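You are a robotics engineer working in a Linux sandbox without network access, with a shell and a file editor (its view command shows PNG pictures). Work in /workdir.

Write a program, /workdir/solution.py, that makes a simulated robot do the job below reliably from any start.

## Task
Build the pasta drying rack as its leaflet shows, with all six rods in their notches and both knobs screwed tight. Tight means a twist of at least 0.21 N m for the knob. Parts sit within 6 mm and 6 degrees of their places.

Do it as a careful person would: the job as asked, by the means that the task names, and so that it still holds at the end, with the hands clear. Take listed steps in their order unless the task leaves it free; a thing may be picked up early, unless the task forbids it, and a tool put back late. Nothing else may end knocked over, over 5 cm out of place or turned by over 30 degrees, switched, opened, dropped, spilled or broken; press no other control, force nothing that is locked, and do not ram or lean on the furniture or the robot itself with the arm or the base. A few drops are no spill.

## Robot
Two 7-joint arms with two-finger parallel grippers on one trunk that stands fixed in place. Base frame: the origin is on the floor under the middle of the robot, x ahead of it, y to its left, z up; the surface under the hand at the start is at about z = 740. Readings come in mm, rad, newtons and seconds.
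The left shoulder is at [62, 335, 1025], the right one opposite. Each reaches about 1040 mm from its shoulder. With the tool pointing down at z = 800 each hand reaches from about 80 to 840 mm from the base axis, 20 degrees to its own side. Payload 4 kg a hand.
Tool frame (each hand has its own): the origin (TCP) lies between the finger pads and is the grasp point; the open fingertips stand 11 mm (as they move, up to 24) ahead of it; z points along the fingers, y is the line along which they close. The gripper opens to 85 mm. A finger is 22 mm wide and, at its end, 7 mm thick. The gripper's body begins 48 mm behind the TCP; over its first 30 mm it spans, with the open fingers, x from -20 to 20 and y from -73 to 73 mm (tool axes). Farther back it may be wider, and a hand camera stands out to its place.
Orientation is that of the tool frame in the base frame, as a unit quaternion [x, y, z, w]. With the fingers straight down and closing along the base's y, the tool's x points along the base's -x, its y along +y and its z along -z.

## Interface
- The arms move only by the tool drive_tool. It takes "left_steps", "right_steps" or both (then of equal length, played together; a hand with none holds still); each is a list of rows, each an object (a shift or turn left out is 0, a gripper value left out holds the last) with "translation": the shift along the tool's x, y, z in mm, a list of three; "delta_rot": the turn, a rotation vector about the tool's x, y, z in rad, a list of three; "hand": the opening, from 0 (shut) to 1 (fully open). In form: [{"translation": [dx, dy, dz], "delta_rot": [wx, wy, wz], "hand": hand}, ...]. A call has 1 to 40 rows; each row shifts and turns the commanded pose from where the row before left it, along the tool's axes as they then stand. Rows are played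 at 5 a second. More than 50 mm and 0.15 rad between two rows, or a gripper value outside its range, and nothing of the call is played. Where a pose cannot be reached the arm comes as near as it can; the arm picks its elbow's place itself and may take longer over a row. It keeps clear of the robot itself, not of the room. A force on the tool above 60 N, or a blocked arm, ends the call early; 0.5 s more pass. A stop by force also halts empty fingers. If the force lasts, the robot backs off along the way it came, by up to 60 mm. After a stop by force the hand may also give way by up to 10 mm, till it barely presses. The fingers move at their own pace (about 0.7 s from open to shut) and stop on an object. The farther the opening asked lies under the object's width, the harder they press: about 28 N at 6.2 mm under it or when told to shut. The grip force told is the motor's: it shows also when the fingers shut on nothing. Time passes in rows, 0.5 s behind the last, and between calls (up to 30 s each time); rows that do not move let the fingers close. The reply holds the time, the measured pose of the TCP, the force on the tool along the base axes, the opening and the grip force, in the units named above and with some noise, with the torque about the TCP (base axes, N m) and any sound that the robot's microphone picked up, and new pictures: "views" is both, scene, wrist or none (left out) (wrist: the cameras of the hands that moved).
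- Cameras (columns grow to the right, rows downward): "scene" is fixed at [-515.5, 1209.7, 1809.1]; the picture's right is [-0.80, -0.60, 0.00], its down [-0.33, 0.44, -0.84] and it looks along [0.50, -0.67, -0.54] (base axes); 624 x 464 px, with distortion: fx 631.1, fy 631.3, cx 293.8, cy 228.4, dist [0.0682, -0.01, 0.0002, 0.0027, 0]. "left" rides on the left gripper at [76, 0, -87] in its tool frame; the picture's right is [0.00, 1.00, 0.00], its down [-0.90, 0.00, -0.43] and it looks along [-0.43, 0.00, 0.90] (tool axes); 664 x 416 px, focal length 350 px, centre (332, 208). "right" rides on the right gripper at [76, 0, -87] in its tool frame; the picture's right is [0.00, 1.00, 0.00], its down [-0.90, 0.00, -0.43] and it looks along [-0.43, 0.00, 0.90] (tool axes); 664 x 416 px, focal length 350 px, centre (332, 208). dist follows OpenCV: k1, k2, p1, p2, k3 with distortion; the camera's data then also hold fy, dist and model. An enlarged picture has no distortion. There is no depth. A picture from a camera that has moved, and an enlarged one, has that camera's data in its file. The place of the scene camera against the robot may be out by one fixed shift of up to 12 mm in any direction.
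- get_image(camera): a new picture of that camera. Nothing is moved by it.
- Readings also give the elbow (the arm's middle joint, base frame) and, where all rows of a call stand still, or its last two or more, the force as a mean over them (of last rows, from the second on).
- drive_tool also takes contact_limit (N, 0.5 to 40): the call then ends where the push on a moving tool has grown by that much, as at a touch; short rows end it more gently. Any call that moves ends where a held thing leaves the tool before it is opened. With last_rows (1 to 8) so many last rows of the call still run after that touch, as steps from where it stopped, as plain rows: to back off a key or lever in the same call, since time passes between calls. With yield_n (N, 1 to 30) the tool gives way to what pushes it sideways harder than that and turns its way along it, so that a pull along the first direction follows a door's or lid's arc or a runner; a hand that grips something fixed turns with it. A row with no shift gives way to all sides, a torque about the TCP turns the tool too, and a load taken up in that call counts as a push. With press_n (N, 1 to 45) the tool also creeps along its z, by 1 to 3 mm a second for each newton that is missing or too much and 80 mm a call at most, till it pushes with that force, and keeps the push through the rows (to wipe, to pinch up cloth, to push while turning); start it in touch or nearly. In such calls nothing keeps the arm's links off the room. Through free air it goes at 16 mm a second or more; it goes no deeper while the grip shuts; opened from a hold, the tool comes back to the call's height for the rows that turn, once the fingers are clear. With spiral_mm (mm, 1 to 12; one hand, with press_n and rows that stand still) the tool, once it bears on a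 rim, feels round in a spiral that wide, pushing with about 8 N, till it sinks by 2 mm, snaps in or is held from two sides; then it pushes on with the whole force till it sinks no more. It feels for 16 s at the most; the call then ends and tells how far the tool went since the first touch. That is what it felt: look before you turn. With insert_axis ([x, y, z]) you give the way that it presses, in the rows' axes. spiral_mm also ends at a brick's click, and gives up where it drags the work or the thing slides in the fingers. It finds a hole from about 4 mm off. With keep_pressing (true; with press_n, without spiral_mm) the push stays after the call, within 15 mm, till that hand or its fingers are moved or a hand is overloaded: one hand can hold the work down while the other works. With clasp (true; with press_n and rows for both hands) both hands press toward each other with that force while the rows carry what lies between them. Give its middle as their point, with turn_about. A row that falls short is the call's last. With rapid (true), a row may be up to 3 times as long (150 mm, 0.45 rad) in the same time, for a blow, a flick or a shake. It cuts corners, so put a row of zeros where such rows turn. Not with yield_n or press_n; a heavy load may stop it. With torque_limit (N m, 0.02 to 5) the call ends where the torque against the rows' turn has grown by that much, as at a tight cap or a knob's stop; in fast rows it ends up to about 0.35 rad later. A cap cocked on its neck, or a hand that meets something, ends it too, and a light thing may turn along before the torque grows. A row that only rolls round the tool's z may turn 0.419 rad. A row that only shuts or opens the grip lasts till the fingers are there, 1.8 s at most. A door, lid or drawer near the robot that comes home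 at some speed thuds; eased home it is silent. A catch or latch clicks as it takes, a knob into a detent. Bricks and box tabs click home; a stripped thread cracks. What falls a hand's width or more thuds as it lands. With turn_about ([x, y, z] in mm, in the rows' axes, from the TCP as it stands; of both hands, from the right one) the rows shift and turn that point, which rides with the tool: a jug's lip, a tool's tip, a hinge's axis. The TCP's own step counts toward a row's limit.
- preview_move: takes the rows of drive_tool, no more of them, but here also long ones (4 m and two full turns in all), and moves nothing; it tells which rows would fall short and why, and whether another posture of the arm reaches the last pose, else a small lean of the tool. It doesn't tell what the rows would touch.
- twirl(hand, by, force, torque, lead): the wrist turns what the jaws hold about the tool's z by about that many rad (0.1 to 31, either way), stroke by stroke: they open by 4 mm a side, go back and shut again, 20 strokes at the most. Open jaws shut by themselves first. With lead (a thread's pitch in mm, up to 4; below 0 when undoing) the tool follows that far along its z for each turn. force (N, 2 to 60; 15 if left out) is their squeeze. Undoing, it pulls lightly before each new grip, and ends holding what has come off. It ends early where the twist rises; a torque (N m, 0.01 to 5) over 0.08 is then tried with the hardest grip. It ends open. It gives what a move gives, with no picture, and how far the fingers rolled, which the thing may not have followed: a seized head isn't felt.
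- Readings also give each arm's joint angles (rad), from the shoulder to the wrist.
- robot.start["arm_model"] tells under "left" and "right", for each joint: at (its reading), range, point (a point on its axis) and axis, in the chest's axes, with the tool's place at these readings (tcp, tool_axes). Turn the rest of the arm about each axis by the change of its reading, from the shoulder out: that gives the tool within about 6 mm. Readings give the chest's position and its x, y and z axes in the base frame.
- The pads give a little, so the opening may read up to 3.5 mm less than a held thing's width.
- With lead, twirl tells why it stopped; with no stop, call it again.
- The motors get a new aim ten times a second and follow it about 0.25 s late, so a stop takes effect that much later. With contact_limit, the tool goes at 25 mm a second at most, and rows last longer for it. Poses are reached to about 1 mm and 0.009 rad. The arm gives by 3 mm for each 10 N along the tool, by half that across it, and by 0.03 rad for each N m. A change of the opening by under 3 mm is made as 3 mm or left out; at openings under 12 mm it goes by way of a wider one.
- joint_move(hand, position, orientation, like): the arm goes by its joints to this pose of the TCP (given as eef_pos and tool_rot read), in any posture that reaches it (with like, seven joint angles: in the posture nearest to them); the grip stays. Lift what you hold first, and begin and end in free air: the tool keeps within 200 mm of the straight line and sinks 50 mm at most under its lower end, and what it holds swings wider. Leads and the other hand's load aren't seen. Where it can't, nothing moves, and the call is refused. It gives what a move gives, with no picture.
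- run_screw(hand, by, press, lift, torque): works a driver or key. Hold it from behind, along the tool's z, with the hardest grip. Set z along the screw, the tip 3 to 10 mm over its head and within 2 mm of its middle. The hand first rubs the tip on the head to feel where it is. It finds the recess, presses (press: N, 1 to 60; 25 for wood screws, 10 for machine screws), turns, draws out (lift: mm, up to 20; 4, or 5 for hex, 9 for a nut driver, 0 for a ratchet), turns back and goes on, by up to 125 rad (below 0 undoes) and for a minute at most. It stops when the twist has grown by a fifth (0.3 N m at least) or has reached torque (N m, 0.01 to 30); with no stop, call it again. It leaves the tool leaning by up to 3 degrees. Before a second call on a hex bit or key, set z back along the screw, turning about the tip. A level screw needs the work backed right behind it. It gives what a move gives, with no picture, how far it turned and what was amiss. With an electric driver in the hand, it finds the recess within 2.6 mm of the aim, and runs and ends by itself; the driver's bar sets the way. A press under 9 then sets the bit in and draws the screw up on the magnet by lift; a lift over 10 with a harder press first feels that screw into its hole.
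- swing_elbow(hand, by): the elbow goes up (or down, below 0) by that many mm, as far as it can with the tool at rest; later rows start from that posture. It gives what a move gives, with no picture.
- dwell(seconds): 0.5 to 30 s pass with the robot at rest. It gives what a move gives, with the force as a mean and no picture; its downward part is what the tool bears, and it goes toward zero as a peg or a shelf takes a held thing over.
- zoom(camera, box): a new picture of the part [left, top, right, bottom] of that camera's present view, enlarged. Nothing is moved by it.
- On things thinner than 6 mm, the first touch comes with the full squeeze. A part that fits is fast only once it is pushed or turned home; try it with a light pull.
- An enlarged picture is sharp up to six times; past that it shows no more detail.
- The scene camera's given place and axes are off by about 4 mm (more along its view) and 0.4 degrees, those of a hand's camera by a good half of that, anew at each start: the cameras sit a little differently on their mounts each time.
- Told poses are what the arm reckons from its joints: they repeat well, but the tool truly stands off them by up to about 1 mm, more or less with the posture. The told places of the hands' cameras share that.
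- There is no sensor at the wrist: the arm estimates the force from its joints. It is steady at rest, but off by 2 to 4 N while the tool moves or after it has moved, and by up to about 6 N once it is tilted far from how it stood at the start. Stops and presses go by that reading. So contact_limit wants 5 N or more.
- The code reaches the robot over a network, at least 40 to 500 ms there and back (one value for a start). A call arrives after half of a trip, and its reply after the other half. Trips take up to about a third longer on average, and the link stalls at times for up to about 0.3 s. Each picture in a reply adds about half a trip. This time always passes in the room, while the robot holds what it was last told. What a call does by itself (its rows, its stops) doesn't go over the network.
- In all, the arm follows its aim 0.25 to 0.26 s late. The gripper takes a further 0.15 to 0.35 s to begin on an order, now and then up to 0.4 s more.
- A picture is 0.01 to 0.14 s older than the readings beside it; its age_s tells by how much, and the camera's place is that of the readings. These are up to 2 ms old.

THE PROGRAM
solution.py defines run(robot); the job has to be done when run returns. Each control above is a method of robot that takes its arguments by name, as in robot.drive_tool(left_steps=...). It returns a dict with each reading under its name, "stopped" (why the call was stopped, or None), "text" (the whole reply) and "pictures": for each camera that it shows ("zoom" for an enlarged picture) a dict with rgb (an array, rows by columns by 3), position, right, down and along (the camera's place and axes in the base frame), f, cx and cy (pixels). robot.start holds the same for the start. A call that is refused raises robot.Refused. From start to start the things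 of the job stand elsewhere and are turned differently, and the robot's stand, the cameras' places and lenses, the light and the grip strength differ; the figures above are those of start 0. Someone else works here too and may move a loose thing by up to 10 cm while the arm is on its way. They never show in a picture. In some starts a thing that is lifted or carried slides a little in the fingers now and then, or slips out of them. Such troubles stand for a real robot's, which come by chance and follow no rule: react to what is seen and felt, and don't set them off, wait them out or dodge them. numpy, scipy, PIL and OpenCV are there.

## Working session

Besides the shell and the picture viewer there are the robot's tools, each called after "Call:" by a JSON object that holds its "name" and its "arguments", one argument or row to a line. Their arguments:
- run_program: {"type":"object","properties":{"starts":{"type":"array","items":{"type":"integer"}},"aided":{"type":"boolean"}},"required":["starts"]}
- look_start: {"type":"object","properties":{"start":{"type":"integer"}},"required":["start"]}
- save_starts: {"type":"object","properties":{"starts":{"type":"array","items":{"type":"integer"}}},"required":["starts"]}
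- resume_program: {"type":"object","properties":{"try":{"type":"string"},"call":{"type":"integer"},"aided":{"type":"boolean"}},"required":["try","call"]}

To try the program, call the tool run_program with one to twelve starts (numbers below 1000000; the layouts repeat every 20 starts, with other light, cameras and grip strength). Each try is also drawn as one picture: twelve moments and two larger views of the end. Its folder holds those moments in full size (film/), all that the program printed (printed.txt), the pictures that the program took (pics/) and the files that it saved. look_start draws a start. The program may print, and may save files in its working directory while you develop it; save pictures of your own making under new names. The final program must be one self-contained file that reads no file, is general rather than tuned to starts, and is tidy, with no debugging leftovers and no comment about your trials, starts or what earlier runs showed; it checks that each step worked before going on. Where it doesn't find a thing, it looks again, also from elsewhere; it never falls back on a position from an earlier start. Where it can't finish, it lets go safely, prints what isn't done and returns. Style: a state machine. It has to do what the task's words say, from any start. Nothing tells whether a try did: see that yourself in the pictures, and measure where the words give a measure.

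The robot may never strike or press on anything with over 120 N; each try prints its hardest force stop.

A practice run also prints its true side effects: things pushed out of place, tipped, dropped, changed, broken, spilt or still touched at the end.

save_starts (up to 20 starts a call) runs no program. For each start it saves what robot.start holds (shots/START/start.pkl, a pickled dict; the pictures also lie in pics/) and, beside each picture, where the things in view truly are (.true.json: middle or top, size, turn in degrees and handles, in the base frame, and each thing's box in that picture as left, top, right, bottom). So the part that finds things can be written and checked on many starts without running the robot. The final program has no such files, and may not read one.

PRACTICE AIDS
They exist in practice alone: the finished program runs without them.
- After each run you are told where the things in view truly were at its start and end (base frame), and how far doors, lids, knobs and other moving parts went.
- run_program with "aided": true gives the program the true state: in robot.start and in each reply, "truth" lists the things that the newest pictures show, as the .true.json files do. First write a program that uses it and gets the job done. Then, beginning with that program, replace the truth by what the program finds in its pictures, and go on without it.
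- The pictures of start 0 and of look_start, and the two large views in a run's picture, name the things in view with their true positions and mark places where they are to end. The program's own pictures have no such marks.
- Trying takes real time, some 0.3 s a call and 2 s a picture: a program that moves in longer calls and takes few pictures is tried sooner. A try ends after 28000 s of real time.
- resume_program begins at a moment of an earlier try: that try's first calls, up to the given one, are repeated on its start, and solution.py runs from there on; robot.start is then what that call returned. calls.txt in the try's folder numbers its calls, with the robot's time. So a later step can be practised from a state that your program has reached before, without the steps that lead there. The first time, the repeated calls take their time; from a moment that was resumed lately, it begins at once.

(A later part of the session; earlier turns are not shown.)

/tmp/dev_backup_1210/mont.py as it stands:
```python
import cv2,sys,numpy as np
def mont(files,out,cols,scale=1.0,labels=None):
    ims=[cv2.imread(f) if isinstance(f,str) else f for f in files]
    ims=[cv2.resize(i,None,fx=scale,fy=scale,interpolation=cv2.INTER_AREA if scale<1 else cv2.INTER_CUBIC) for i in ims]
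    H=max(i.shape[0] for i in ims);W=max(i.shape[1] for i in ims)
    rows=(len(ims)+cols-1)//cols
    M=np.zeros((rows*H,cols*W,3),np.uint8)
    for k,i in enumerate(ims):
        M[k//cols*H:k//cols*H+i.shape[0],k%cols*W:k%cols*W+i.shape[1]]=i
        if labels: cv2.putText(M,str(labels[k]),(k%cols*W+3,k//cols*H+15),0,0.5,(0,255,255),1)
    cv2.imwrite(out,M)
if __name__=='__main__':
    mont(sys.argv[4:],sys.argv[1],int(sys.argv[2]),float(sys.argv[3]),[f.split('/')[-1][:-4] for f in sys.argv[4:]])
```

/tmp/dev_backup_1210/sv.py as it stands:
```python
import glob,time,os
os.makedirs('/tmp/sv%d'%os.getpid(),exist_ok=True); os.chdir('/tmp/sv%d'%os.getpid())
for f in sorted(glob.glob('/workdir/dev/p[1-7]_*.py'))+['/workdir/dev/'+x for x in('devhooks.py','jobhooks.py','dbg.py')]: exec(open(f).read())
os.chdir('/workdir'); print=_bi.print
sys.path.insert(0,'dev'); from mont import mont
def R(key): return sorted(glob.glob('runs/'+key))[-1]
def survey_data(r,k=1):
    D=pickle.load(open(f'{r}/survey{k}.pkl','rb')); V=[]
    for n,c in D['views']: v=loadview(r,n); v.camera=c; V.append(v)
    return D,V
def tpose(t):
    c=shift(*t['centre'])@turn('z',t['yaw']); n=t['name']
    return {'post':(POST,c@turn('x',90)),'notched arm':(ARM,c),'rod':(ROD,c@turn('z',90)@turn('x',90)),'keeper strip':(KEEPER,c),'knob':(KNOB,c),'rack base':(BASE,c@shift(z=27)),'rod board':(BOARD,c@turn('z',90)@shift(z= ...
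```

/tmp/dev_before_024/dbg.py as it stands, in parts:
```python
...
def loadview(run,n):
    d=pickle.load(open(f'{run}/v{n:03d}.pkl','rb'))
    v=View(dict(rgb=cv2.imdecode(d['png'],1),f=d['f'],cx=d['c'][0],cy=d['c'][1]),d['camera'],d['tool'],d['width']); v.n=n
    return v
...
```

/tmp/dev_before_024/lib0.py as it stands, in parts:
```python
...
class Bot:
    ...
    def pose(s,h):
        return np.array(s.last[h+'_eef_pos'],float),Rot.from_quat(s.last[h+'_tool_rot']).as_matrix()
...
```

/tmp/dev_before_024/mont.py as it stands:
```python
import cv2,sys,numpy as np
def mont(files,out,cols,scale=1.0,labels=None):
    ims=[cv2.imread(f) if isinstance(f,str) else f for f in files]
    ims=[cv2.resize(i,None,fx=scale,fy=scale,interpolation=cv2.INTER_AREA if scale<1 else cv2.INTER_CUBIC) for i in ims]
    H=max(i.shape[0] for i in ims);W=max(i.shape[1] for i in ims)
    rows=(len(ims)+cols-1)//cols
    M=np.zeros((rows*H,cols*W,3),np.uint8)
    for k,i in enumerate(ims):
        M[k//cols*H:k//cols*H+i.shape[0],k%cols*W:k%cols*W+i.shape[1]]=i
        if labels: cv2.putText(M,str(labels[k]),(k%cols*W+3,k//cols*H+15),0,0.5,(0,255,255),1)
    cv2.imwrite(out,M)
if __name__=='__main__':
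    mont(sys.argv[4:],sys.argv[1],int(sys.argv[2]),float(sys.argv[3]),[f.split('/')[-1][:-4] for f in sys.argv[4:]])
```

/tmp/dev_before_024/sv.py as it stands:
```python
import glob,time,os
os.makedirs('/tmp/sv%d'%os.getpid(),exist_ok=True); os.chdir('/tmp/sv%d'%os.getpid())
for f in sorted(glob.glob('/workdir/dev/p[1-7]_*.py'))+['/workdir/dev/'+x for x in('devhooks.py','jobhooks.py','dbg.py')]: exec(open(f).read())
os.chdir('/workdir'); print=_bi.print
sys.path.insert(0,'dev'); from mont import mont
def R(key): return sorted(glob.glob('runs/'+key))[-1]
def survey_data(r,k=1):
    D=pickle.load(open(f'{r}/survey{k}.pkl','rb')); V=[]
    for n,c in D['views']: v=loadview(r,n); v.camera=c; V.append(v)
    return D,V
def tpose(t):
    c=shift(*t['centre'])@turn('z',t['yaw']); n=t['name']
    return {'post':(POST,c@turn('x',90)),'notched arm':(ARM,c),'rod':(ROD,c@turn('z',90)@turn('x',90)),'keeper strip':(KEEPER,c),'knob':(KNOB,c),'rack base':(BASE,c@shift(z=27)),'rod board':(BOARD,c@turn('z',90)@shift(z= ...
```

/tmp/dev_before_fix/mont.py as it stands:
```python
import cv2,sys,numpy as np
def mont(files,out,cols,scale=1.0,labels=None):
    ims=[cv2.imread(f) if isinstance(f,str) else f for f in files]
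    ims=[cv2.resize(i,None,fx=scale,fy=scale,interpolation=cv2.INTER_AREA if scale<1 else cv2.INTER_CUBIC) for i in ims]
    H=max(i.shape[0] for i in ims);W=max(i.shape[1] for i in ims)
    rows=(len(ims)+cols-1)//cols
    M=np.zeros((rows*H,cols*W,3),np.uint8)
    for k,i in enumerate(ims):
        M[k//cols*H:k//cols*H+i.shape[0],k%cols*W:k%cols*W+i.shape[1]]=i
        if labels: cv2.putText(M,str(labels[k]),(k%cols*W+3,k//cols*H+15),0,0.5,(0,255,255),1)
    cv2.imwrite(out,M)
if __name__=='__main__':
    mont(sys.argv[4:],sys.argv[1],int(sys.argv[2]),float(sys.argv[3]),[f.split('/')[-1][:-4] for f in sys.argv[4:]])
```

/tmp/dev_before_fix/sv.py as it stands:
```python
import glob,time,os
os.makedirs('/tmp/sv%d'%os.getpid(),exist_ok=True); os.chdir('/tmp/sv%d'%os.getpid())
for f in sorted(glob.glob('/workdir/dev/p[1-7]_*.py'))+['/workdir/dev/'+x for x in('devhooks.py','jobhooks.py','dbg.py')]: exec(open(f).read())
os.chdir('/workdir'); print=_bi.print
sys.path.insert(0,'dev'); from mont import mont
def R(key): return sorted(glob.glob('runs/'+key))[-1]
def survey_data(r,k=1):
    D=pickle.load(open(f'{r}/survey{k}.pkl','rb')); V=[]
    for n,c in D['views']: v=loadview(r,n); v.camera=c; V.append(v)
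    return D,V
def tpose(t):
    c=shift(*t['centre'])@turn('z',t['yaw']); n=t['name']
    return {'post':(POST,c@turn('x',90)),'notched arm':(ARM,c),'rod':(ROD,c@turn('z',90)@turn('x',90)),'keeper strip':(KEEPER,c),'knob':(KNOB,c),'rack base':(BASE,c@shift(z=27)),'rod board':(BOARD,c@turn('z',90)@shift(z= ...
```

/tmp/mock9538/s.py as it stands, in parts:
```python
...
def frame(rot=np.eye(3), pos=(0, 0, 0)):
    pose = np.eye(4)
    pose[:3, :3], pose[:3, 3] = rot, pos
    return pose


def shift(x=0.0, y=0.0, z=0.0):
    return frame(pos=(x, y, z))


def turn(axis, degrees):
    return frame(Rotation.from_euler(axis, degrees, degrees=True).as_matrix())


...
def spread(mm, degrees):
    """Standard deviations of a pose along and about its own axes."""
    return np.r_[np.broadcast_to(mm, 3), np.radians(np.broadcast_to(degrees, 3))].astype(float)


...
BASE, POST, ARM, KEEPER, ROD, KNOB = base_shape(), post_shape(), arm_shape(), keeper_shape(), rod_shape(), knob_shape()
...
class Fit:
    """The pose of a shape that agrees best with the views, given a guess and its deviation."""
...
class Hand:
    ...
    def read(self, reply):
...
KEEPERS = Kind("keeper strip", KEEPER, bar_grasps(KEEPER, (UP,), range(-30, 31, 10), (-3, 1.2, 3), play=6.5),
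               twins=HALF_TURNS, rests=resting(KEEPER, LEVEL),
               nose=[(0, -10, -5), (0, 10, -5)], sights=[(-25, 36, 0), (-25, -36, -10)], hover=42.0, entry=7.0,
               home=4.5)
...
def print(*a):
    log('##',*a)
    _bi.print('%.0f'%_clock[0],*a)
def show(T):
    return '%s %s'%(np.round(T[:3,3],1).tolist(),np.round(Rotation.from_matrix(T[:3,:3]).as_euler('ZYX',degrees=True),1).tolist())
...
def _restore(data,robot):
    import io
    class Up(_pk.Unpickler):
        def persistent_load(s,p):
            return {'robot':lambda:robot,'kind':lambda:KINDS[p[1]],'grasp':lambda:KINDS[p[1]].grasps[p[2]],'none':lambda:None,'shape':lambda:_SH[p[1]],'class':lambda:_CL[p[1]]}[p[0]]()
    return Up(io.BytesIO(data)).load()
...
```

```bash
cd /workdir && cat dev/jobhooks.py; ls runs/024_start96 | head -20; grep -n "STATE\|twirl\|rack\|SCREW\|CHECK" runs/024_start96/log.txt | tail -40 | cut -c1-260
```

```text
_calls=[0]
class _Spy:
    def __init__(self,robot): self._r=robot; self.truth=list(robot.start.get('truth',[]))
    def __getattr__(self,name):
        f=getattr(self._r,name)
        if name in('start','Refused'): return f
        def g(**k):
            _calls[0]+=1; r=f(**k)
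            if r.get('truth'):
                for t in r['truth']:
                    self.truth=[o for o in self.truth if not(o['name']==t['name'] and norm(np.subtract(o['centre'],t['centre']))<8)]+[t]
            return r
        return g
def _state(job):
    for h in getattr(job,'place',job).hands: h.reply=None
    import io
    class Pk(_pk.Pickler):
        def persistent_id(s,o):
            if o is job.robot: return ('robot',)
            if isinstance(o,Kind): return ('kind',KINDS.index(o))
            if isinstance(o,Grasp) and any(o in k.grasps for k in KINDS): return ('grasp',)+[(i,k.grasps.index(o)) for i,k in enumerate(KINDS) if o in k.grasps][0]
            if isinstance(o,View): return ('none',)
            if isinstance(o,Shape) and o in _SH.values(): return ('shape',[k for k in _SH if _SH[k] is o][0])
            if isinstance(o,type) and o.__name__ in _CL: return ('class',o.__name__)
    b=io.BytesIO(); Pk(b).dump(job); return b.getvalue()
_SH={k:v for k,v in globals().items() if isinstance(v,Shape)}
_CL={c.__name__:c for c in (Shape,Job,Workplace,Finder,Hand,Kinematics,Part,Slot,Tray,Plan,Access,Grasp)}
def _restore(data,robot):
    import io
    class Up(_pk.Unpickler):
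        def persistent_load(s,p):
            return {'robot':lambda:robot,'kind':lambda:KINDS[p[1]],'grasp':lambda:KINDS[p[1]].grasps[p[2]],'none':lambda:None,'shape':lambda:_SH[p[1]],'class':lambda:_CL[p[1]]}[p[0]]()
    return Up(io.BytesIO(data)).load()
def _wrap(name):
    f=getattr(Job,name)
    def g(self):
        p=self.plan
        log('STATE',name,'call',_calls[0],*([p.part.kind.name,p.pick.hand.side,'tilt %d/%d'%tuple(angle((a.pose@a.pose[:0].sum() if 0 else a.pose@a.grasp.tool)[:3,2],-UP) for a in(p.pick,p.put)),show(p.part.pose),'->',show(p.put.pose)] if name=='approach' else []))
        open('s%04d_%s.pkl'%(_calls[0],name),'wb').write(_state(self))
        return f(self)
    setattr(Job,name,g)
for _s in State:
    if hasattr(Job,_s.name.lower()): _wrap(_s.name.lower())
def _truth_trays(T,W):
    out=[Tray(shift(*t['centre'][:2],750)@turn('z',t['yaw']+90),CRADLES if 'rod' in t['name'] else RIM) for t in T if 'board' in t['name']]
    if not any(t.fence is RIM for t in out):
        p=min([p for p in W.loose if p.kind is POSTS],key=lambda p:p.pose[1,3]).pose
        out.append(Tray(shift(*p[:2,3],750)@turn('z',heading(p[:3,2]))@shift(-27,100),RIM))
    if not any(t.fence is CRADLES for t in out):
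        p=max([p for p in W.loose if p.kind is KEEPERS],key=lambda p:p.pose[0,3]).pose
        out.append(Tray(shift(*p[:2,3],750)@turn('z',heading(p[:3,0]*np.sign(p[0,0])))@shift(-133.3,0),CRADLES))
    return out
def _truth_survey(self):
    W=self.place; views=self.overview(); T=W.robot.truth; W.loose=[]
    for t in T:
        c=shift(*t['centre'])@turn('z',t['yaw']); n=t['name']
        if n=='rack base': W.base=shift(*t['centre'][:2],794)@turn('z',t['yaw'])
        elif 'leaflet' in n: W.leaflet=shift(*t['centre'][:2],740)@turn('z',t['yaw'])@shift(0,-96,0)@turn('x',-29)
        elif n=='post': W.loose.append(Part(POSTS,c@turn('x',90)))
        elif n=='notched arm': W.loose.append(Part(ARMS,c))
        elif n=='rod': W.loose.append(Part(RODS,c@turn('z',90)@turn('x',90)))
        elif n=='keeper strip': W.loose.append(Part(KEEPERS,c))
        elif n=='knob': W.loose.append(Part(KNOBS,c if t['tilt']<60 else c@turn('y',90)@turn('z',22.5),sure=False))
    W.trays=_truth_trays(T,W)
    if W.leaflet is None: W.leaflet=shift(790,120,740)@turn('z',-85)@shift(0,-96,0)@turn('x',-29)
    for h in list(self.uncalibrated): self.calibrate(h,[])
def _quiet(f):
    def g(*a,**k):
        v=VERBOSE[0]; VERBOSE[0]=False
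        try: return f(*a,**k)
        finally: VERBOSE[0]=v
    return g
_bf=_quiet(best_fit)
def best_fit(views,shape,guesses,deviation,screens):
    f=_bf(views,shape,guesses,deviation,screens)
    if VERBOSE[0]:
        ns=[getattr(v,'n',0) for v in views]; g=min(guesses,key=lambda g:sum(gap(g,f.pose)))
        log('   best',shape.name,ns,show(f.pose),'d',sh6(untwist(inv(g)@f.pose)),'sup %.2f len %d'%(f.support,f.length))
        _pk.dump((ns,shape.name,g,deviation,f.pose,[(s.name,p) for s,p in screens],f.support,False),_fits); _fits.flush()
    return f
find_bars=_quiet(find_bars)
_fp=Finder.find_parts
def _fp2(self,views):
    W=self.place; t=_tm.process_time()
    _pk.dump(dict(views=[(v.n,v.camera) for v in views],truth=W.robot.truth,state=_state(W)),open('survey%d.pkl'%self.surveys,'wb'))
    _fp(self,views)
    log('FOUND %.0fs'%(_tm.process_time()-t),len(W.built),'built;',len(W.trays),'trays; base',show(W.base))
    for p in W.loose:
        e=[norm(p.pose[:3,3]-t['centre']) for t in W.robot.truth if t['name']==p.kind.name]
        log('     ',p.kind.name,show(p.pose),'err %.0f'%min(e) if e else '')
    if SURVEY_ONLY: raise SystemExit
Finder.find_parts=_fp2
SURVEY_ONLY=False; RESUME=None; PRE=None
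def run(robot):
    spy=_Spy(robot)
    if RESUME:
        import base64
        job=_restore(base64.b64decode(RESUME[2]),spy); _calls[0]=RESUME[0]
        r=spy.dwell(seconds=0.5)
        for h in job.place.hands: h.read(r)
        if PRE: PRE(job)
        log('resumed'); job.run(State[RESUME[1].upper()])
    else:
        try: Job(spy).run()
        except SystemExit: pass
_mf=Workplace.misfit
def _mf2(self,slot,part):
    import sys
    m=_mf(self,slot,part); who=sys._getframe(1).f_code.co_name
    if who!='choose' or m[0]<15:
        T=sorted((t for t in getattr(self.robot,'truth',[]) if t['name']==part.kind.name),key=lambda t:norm(part.pose[:3,3]-t['centre']))
        log('## misfit',who,part.kind.name,np.round(m,1),part.pose[:3,3].round(1),*[(t['centre'],t['yaw'],t['tilt']) for t in T[:1]])
    return m
Workplace.misfit=_mf2
calls.txt
film
film.png
fits.pkl
log.txt
pics
printed.txt
s0000_survey.pkl
s0059_approach.pkl
s0059_choose.pkl
s0069_pick.pkl
s0080_align.pkl
s0093_insert.pkl
s0109_check.pkl
s0114_approach.pkl
s0114_choose.pkl
s0122_pick.pkl
s0133_align.pkl
s0147_insert.pkl
s0164_check.pkl
478: 768.4 STATE choose call 553
479: 768.4 STATE approach call 553 rod left tilt 0/0 [339.0, -161.9, 764.3] [179.3, -0.0, 90.2] -> [356.8, 218.4, 953.6] [-59.5, 0.0, 90.0]
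485: 779.1 STATE pick call 560
491: 791.6 STATE align call 571
504: 810.1 STATE insert call 583
509: 825.9 STATE check call 599
517: 829.5 STATE choose call 604
518: 829.5 STATE review call 604
532: 843.8 STATE choose call 614
533: 843.8 STATE approach call 614 keeper strip right tilt 1/0 [493.8, -163.5, 763.3] [-0.8, 1.9, -0.2] -> [306.4, 77.3, 964.7] [30.2, -0.0, 0.0]
544: 863.7 STATE pick call 624
552: 877.1 STATE align call 635
571: 891.2 STATE insert call 647
577: 903.8 STATE check call 660
586: 907.4 STATE choose call 665
587: 907.4 STATE approach call 665 keeper strip left tilt 20/19 [538.9, -163.9, 762.7] [-0.7, 2.1, -0.1] -> [505.3, 191.9, 965.0] [30.2, -0.0, 0.0]
596: 926.0 STATE pick call 675
604: 941.8 STATE align call 690
624: 955.9 STATE insert call 702
630: 967.3 STATE check call 714
639: 971.0 STATE choose call 719
654:1012.5 STATE approach call 740 knob left tilt 0/0 [495.5, 463.4, 759.5] [13.8, -0.1, -0.0] -> [504.9, 194.2, 980.8] [-149.8, 0.0, -0.0]
661:1033.7 STATE pick call 748
669:1046.9 STATE align call 759
692:1072.2 STATE insert call 774
698:1085.7 STATE screw call 788
709:1291.7 STATE check call 808
716:1295.3 STATE choose call 813
717:1295.3 STATE approach call 813 knob left tilt 0/0 [508.3, 519.5, 760.0] [-131.9, 0.1, -0.1] -> [306.0, 78.3, 980.7] [-14.8, 0.0, 0.1]
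726:1316.7 STATE pick call 824
734:1329.5 STATE align call 835
757:1353.6 STATE insert call 850
764:1360.3 STATE screw call 856
773:1572.4 STATE check call 872
780:1576.1 ## CHECK: a keeper strip of the rack is not where it was
781:1576.1 STATE recover call 877
783:1579.5 STATE survey call 879
815:1646.1 STATE choose call 917
816:1646.1 STATE finish call 917
820:1666.3 ## The rack is built and both knobs are tight.
```

```bash
cd /workdir && sed -n '698,820p' runs/024_start96/log.txt | cut -c1-220 | grep -v "^ *[0-9.]* *fit " | head -90; sed -n '786,810p;855,876p' runs/024_start96/calls.txt | cut -c1-250
```

```text
1085.7 STATE screw call 788
1122.4    >> left fingers rolled: 9.425 | strokes: 4
1123.5    best knob [140] [504.7, 193.0, 985.1] [-150.9, 0.2, 0.1] d [-0.23 1.01 -1.45 0.56 0.00 -1.00] sup 0.83 len 285
1172.6    >> left fingers rolled: 9.425 | strokes: 5
1173.7    best knob [141] [504.4, 192.8, 983.6] [-149.0, 0.3, -0.2] d [0.39 0.04 -1.56 -0.34 0.13 1.97] sup 0.81 len 302
1222.5    >> left fingers rolled: 9.425 | strokes: 5
1223.6    best knob [142] [504.7, 193.1, 982.1] [-150.3, 0.4, -0.3] d [-0.43 -0.08 -1.44 -0.08 0.11 -1.38] sup 0.82 len 303
1272.9    >> left fingers rolled: 9.425 | strokes: 5
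1274.0    best knob [143] [504.2, 193.3, 980.3] [-150.4, 0.7, -0.4] d [0.32 -0.46 -1.86 -0.11 0.24 -0.07] sup 0.84 len 303
1288.3    STOP left the twist at the wrist rose to the torque asked for
1289.5    best knob [144] [504.6, 193.2, 980.2] [-127.6, 0.7, -0.2] d [-0.16 0.31 -0.11 -0.11 -0.01 7.83] sup 0.84 len 303
1291.7 STATE check call 808
1295.3   creep [0.21 -0.37 -0.11 -0.25 -0.05 0.01]
1295.3 ## misfit check knob [1.3 0.7] [504.6 193.2 980.2]
1295.3    best knob [145, 146] [504.4, 193.1, 980.7] [-127.8, -0.6, 0.3] d [0.17 -0.09 0.54 0.56 -1.30 -0.24] sup 0.80 len 621
1295.3 ## misfit check knob [0.3 0.7] [504.4 193.1 980.7]
1295.3 STATE choose call 813
1295.3 STATE approach call 813 knob left tilt 0/0 [508.3, 519.5, 760.0] [-131.9, 0.1, -0.1] -> [306.0, 78.3, 980.7] [-14.8, 0.0, 0.1]
1301.2   jump left [481.7, 269.3, 1041.6] [-38.8, 0.4, -179.9] dq 0.04 dt 3.5
1304.8   jump left [509.5, 342.9, 997.4] [27.5, 0.9, 179.2] dq 0.01 dt 3.6
1308.3   jump left [519.9, 426.8, 952.5] [94.1, 1.2, -179.8] dq 0.02 dt 3.5
1311.8   jump left [509.3, 517.3, 909.1] [160.7, -0.0, 179.8] dq 0.02 dt 3.5
1313.0   jump left [508.3, 519.4, 848.9] [160.6, -0.0, 179.8] dq 0.03 dt 1.2
1314.1   creep [-0.38 0.13 -0.80 0.09 -0.13 0.00]
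1316.7   creep [-0.04 -0.41 -0.20 0.00 0.00 0.00]
1316.7    best knob [147, 148] [507.8, 519.0, 760.2] [-132.6, -0.5, -0.6] d [0.68 -0.09 0.20 -0.47 -0.60 -0.65] sup 0.82 len 611
1316.7 STATE pick call 824
1321.3   descended [[-0.09, 0.33, -0.14]] dt 2.9
1323.1   guarded left left [-0.1 -0.3 -0. ] F [-0.3 -0.3  2. ]
1324.2   creep [-0.15 0.16 -0.50 0.09 -0.13 0.00]
1329.5   creep [0.05 -0.13 0.40 0.00 0.00 0.00]
1329.5 STATE align call 835
1333.3   jump left [533.0, 386.2, 973.7] [99.5, -3.7, 173.2] dq 0.01 dt 3.8
1336.5   jump left [491.3, 255.3, 1082.6] [40.3, -8.3, 169.2] dq 0.05 dt 3.2
1340.2   jump left [390.5, 158.5, 1162.6] [-30.4, -18.4, 165.0] dq 0.06 dt 3.7
1342.9   jump left [326.9, 126.2, 1178.0] [-78.1, -31.4, 165.5] dq 0.01 dt 2.7
1345.0   jump left [306.0, 78.3, 1080.6] [-82.3, 0.1, -180.0] dq 0.08 dt 2.1
1346.2   creep [-0.09 -0.11 -0.30 -0.09 0.08 -0.00]
1347.7   jump left [305.6, 78.9, 1035.8] [-82.3, -0.5, -179.9] dq 0.07 dt 1.5
1349.8   creep [-0.03 0.20 0.10 0.00 0.00 0.00]
1352.2   creep [-0.24 0.27 -0.20 0.00 0.00 0.00]
1353.6 STATE insert call 850
1356.2   descended [[-0.26, 0.01, -0.48]] dt 2.6
1359.2    STOP left stopped in row 12 (left hand): the force on the tool changed by as much as was asked; the commanded pose now lies on the row's line, as far along as t
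1359.2   guarded left left [-0.3 -0.2  5.5] F [-0.7  2.4  1.5]
1360.3 STATE screw call 856
1407.6    >> left fingers rolled: 9.425 | strokes: 5
1408.7    best knob [154] [302.3, 72.8, 985.6] [-7.3, 0.6, -1.2] d [-4.01 -3.10 -1.06 -0.87 0.94 -7.48] sup 0.79 len 304
1458.3    >> left fingers rolled: 9.425 | strokes: 5
1459.5    best knob [155] [303.1, 73.3, 983.9] [-13.0, 0.2, -0.9] d [0.79 0.66 -1.63 0.31 -0.23 -5.74] sup 0.83 len 301
1509.1    >> left fingers rolled: 9.425 | strokes: 5
1510.2    best knob [156] [301.4, 72.5, 982.3] [-14.2, 0.0, -0.4] d [-1.55 -1.14 -1.68 0.52 -0.21 -1.17] sup 0.84 len 300
1569.1    STOP left the twist at the wrist rose to the torque asked for
1570.2    best knob [157] [301.8, 72.8, 980.7] [-23.9, -0.5, 0.1] d [0.26 0.48 -1.56 0.53 -0.46 5.33] sup 0.83 len 302
1572.4 STATE check call 872
1573.5   creep [0.06 0.06 0.60 0.00 0.00 0.00]
1576.1   creep [0.92 -0.05 0.13 -0.10 0.05 -0.00]
1576.1 ## misfit check knob [5.9 0.6] [301.8  72.8 980.7]
1576.1    best knob [158, 159] [301.6, 72.8, 980.0] [-24.4, -0.6, -0.5] d [-0.23 -0.06 -0.75 -0.61 -0.09 -0.54] sup 0.77 len 613
1576.1    best knob [158, 159] [301.6, 72.8, 980.0] [-24.2, -0.6, -0.7] d [-2.39 -5.34 1.00 -0.70 -0.68 5.58] sup 0.77 len 613
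1576.1 ## CHECK: a keeper strip of the rack is not where it was
1576.1 STATE recover call 877
1579.5   creep [0.56 -0.23 0.22 0.04 0.03 -0.09]
1579.5 STATE survey call 879
1581.7   jump left [441.3, 163.7, 1199.3] [-16.7, -22.2, 178.7] dq 0.12 dt 2.2
1584.0   jump left [491.4, 411.7, 1345.3] [20.2, -43.1, 174.7] dq 0.03 dt 2.3
1585.5   jump left [439.0, 535.7, 1424.9] [40.8, -53.3, 170.2] dq 0.02 dt 1.5
1590.3   jump right [495.2, -254.4, 1110.0] [1.8, -21.4, 176.8] dq 0.04 dt 4.8
1592.5   jump right [444.5, -259.7, 1093.1] [-15.0, -22.0, 180.0] dq 0.14 dt 2.2
1598.2   jump right [324.5, -109.7, 1093.1] [-15.0, -22.0, 180.0] dq 0.13 dt 2.8
1599.3   creep [0.32 0.12 0.13 -0.01 -0.11 -0.00]
1603.1   jump right [467.1, -155.9, 1126.4] [-28.0, -16.3, -170.7] dq 0.06 dt 3.8
1607.7   jump right [491.3, -328.5, 1425.0] [-60.6, -34.0, -135.2] dq 0.01 dt 4.6
1609.8   jump left [572.7, 241.9, 1155.3] [-4.7, -27.9, -179.5] dq 0.05 dt 2.1
1611.0   jump left [556.2, 159.4, 1090.7] [-15.0, -22.1, 180.0] dq 0.02 dt 1.2
1619.1   jump left [366.5, 130.5, 1090.7] [15.0, -22.1, 180.0] dq 0.14 dt 4.8
1623.7   jump left [361.7, 267.6, 1074.0] [-0.3, -12.2, 178.0] dq 0.02 dt 3.5
1626.9   jump left [326.2, 379.4, 1090.7] [-15.0, -22.1, 180.0] dq 0.12 dt 3.2
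1628.0   creep [0.08 0.07 0.14 0.00 0.00 0.00]
1630.7   jump left [325.1, 579.9, 1090.7] [-0.0, -22.1, 180.0] dq 0.11 dt 2.7
1631.8   creep [-0.07 0.40 0.18 0.11 -0.00 0.02]
1633.8   jump left [437.6, 509.4, 1079.4] [-16.4, -31.7, -177.0] dq 0.13 dt 2.0
1635.0   creep [-0.23 -0.24 -0.13 0.05 0.11 -0.11]
1639.0   jump left [408.3, 248.7, 1107.8] [-18.6, -18.4, 174.9] dq 0.04 dt 4.0
1642.3   jump left [310.1, 107.0, 1163.6] [-15.0, -22.1, 180.0] dq 0.12 dt 3.3
1645.0   jump left [392.3, 168.0, 1154.0] [-0.0, -32.1, 180.0] dq 0.13 dt 1.6
1646.1   creep [-0.15 0.50 -0.33 0.11 0.00 0.03]
1646.1    best base [160, 161, 162, 163, 164, 165, 166, 167, 168] [395.2, 139.8, 792.6] [33.6, 0.3, 0.1] d [-6.39 10.81 -1.40 0.08 0.33 3.40] sup 0.24 len 8970
1646.1    best base [160, 161, 162, 163, 164, 165, 166, 167, 168] [391.7, 144.9, 794.0] [38.5, 0.4, 0.1] d [-3.76 -0.53 0.03 0.06 0.35 -0.53] sup 0.69 len 9282
1646.1    best base [160, 161, 162, 163, 164, 165, 166, 167, 168] [424.4, 171.1, 795.0] [38.5, 0.1, 0.0] d [-5.81 -0.81 0.98 0.00 0.10 -0.51] sup 0.38 len 9138
786 1084.6 s drive_tool
787 1085.7 s dwell
788 1085.8 s get_image
789 1122.4 s twirl
790 1123.5 s dwell
791 1123.6 s get_image
792 1124.8 s drive_tool
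793 1172.6 s twirl
794 1173.7 s dwell
795 1173.8 s get_image
796 1174.9 s drive_tool
797 1222.5 s twirl
798 1223.6 s dwell
799 1223.7 s get_image
800 1224.8 s drive_tool
801 1272.9 s twirl
802 1274.0 s dwell
803 1274.2 s get_image
804 1275.3 s drive_tool
805 1288.3 s twirl
806 1289.5 s dwell
807 1289.6 s get_image
808 1291.7 s drive_tool
809 1292.8 s dwell
810 1292.9 s zoom
855 1360.3 s dwell
856 1360.4 s get_image
857 1407.6 s twirl
858 1408.7 s dwell
859 1408.9 s get_image
860 1410.0 s drive_tool
861 1458.3 s twirl
862 1459.5 s dwell
863 1459.6 s get_image
864 1460.7 s drive_tool
865 1509.1 s twirl
866 1510.2 s dwell
867 1510.3 s get_image
868 1511.4 s drive_tool
869 1569.1 s twirl
870 1570.2 s dwell
871 1570.4 s get_image
872 1572.4 s drive_tool
873 1573.5 s dwell
874 1573.7 s zoom
875 1575.0 s drive_tool
876 1576.1 s dwell
```

```bash
cd /workdir && cat dev/devhooks.py
```

```text
import pickle as _pk, time as _tm, os as _os, builtins as _bi
_log=open('log.txt','w',buffering=1); _n=[0]; _clock=[0]; VERBOSE=[True]; _fits=open('fits.pkl','wb')
def log(*a):
    _bi.print('%6.1f'%_clock[0],*a,file=_log)
def print(*a):
    log('##',*a)
    _bi.print('%.0f'%_clock[0],*a)
def show(T):
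    return '%s %s'%(np.round(T[:3,3],1).tolist(),np.round(Rotation.from_matrix(T[:3,:3]).as_euler('ZYX',degrees=True),1).tolist())
def sh6(six): return '['+' '.join('%.2f'%x for x in six*[1,1,1,57.3,57.3,57.3])+']'
np.set_printoptions(precision=2,suppress=True,linewidth=200)
import warnings; warnings.filterwarnings('ignore','Gimbal')
_look=Hand.look
def _look2(self,*a,**k):
    v=_look(self,*a,**k); _n[0]+=1; v.n=_n[0]
    _pk.dump(dict(png=cv2.imencode('.png',v.rgb)[1],f=v.focal,c=v.centre,camera=v.camera,tool=v.tool,width=v.width,side=self.side,
                  load=self.load and (self.load.kind.name,self.load.pose)),open('v%03d.pkl'%v.n,'wb'))
    return v
Hand.look=_look2
_fit=Fit.__init__
def _fit2(self,views,shape,guess,deviation,screens=(),*a,**k):
    _fit(self,views,shape,guess,deviation,screens,*a,**k)
    if VERBOSE[0]:
        ns=[getattr(v,'n',0) for v in views]; held=bool(views) and views[0].tool is LEVEL
        log('   fit',shape.name+'*'*held,ns,show(self.pose),'d',sh6(untwist(inv(guess)@self.pose)),'sup %.2f len %d'%(self.support,self.length))
        _pk.dump((ns,shape.name,guess,deviation,self.pose,[(s.name,p) for s,p in screens],self.support,held),_fits); _fits.flush()
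Fit.__init__=_fit2
_cal=calibrate
def calibrate(hand,*a):
    VERBOSE[0]=False; m=hand.mount
    try: p=_cal(hand,*a)
    finally: VERBOSE[0]=True
    log('calibrated',hand.side,len(a[0]),sh6(untwist(inv(m)@hand.mount)),show(p)); return p
_read=Hand.read
def _read2(self,reply):
    self.reply=reply; _clock[0]=reply['clock']
    if reply['stopped']: log('   STOP',self.side,reply['stopped'][:150])
    extra=[l for l in reply['text'].split('\n') if l.strip() and not l.startswith(('left_','right_','clock','chest','left joints','right joints'))]
    if extra and not reply['stopped']: log('   >>',self.side,' | '.join(extra)[:300])
    _read(self,reply)
Hand.read=_read2
_jump=Hand.jump
def _jump2(self,goal,joints):
    t=_clock[0]; _jump(self,goal,joints)
    log('  jump',self.side,show(goal),'dq %.2f'%np.abs(self.joints-joints).max(),'dt %.1f'%(_clock[0]-t))
Hand.jump=_jump2
_drive=Hand.drive
def _drive2(self,goal,pace=30.0,**o):
    _drive(self,goal,pace,**o)
    if o: log('  guarded',self.side,'left',(self.tool[:3,3]-goal[:3,3]).round(1),'F',self.force)
Hand.drive=_drive2
_descend=Hand.descend
def _descend2(self,goal,points,*a,**k):
    t=_clock[0]; _descend(self,goal,points,*a,**k)
    log('  descended',(apply(self.tool,points)-apply(goal,points)).round(2).tolist(),'dt %.1f'%(_clock[0]-t))
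Hand.descend=_descend2
_rest=Hand.rest
def _rest2(self):
    T=self.tool; s=self.still; _rest(self)
    if not s and gap(T,self.tool)[0]>0.15: log('  creep',sh6(untwist(inv(T)@self.tool)))
Hand.rest=_rest2
```

```bash
cd /workdir && export OMP_NUM_THREADS=1 && cat runs/024_start96/printed.txt | tail; cat > dev/t38.py <<'E'
exec(open('dev/sv.py').read())
r=R('024*96')
J=_restore(open(r+'/s0856_screw.pkl','rb').read(),None); W=J.place
ims=[]
for n in (152,153,154,155,156,157):
    v=loadview(r,n)
    best=None
    k=[s for s in W.slots if s.kind is KEEPERS]
    out=[]
    for s in k:
        fits=[Fit([v],KEEPER,shift(*s.part.pose[:3,3])@shift(dx,dy)@turn('z',a)@frame(s.part.pose[:3,:3]),spread((3,3,0.5),(0.3,0.3,2)),[]) for a in range(-4,13,2) for dx,dy in ((0,0),(-4,-5),(-15,15))]
        f=max(fits,key=Fit.gain); out.append((show(f.pose),'%.2f %d'%(f.support,f.length)))
    print(n,show(v.tool),out)
    cv2.imwrite('/tmp/k%d.png'%n,v.rgb[...,::-1]); ims.append('/tmp/k%d.png'%n)
os.system('python3 dev/mont.py /tmp/m.png 3 0.8 '+' '.join(ims))
E
python3 dev/t38.py
```

```text
1576 CHECK: a keeper strip of the rack is not where it was
1666 The rack is built and both knobs are tight.
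152 [326.1, 114.5, 1020.8] [-82.14, -0.5, -179.87] [('[306.38, 77.17, 964.59] [30.28, 0.77, -0.21]', '0.94 289'), ('[508.0, 193.59, 962.86] [31.65, 0.66, -0.15]', '0.99 49')]
153 [305.7, 76.7, 1005.5] [-82.14, -0.59, -179.63] [('[306.29, 76.82, 964.81] [30.31, 0.81, -0.14]', '0.73 405'), ('[505.21, 191.87, 962.77] [27.7, 0.65, -0.15]', '0.00 0')]
154 [303.4, 75.5, 1000.9] [-82.46, -1.16, -179.59] [('[302.51, 73.52, 964.79] [39.24, 0.9, -0.11]', '0.73 452'), ('[505.21, 191.87, 962.77] [27.7, 0.65, -0.15]', '0.00 0')]
155 [301.9, 75.9, 1003.3] [-82.14, -1.2, -179.11] [('[303.54, 73.6, 964.75] [38.88, 0.92, -0.07]', '0.73 466'), ('[505.21, 191.87, 962.77] [27.7, 0.65, -0.15]', '0.00 0')]
156 [299.3, 75.2, 1001.0] [-82.15, -1.37, -178.96] [('[301.88, 72.85, 964.77] [39.22, 0.87, -0.06]', '0.72 459'), ('[505.21, 191.87, 962.77] [27.7, 0.65, -0.15]', '0.00 0')]
157 [300.3, 74.6, 1000.7] [-52.2, -1.64, 179.53] [('[302.51, 72.23, 964.63] [39.58, 0.78, -0.11]', '0.68 321'), ('[505.21, 191.87, 962.77] [27.7, 0.65, -0.15]', '0.00 0')]
```

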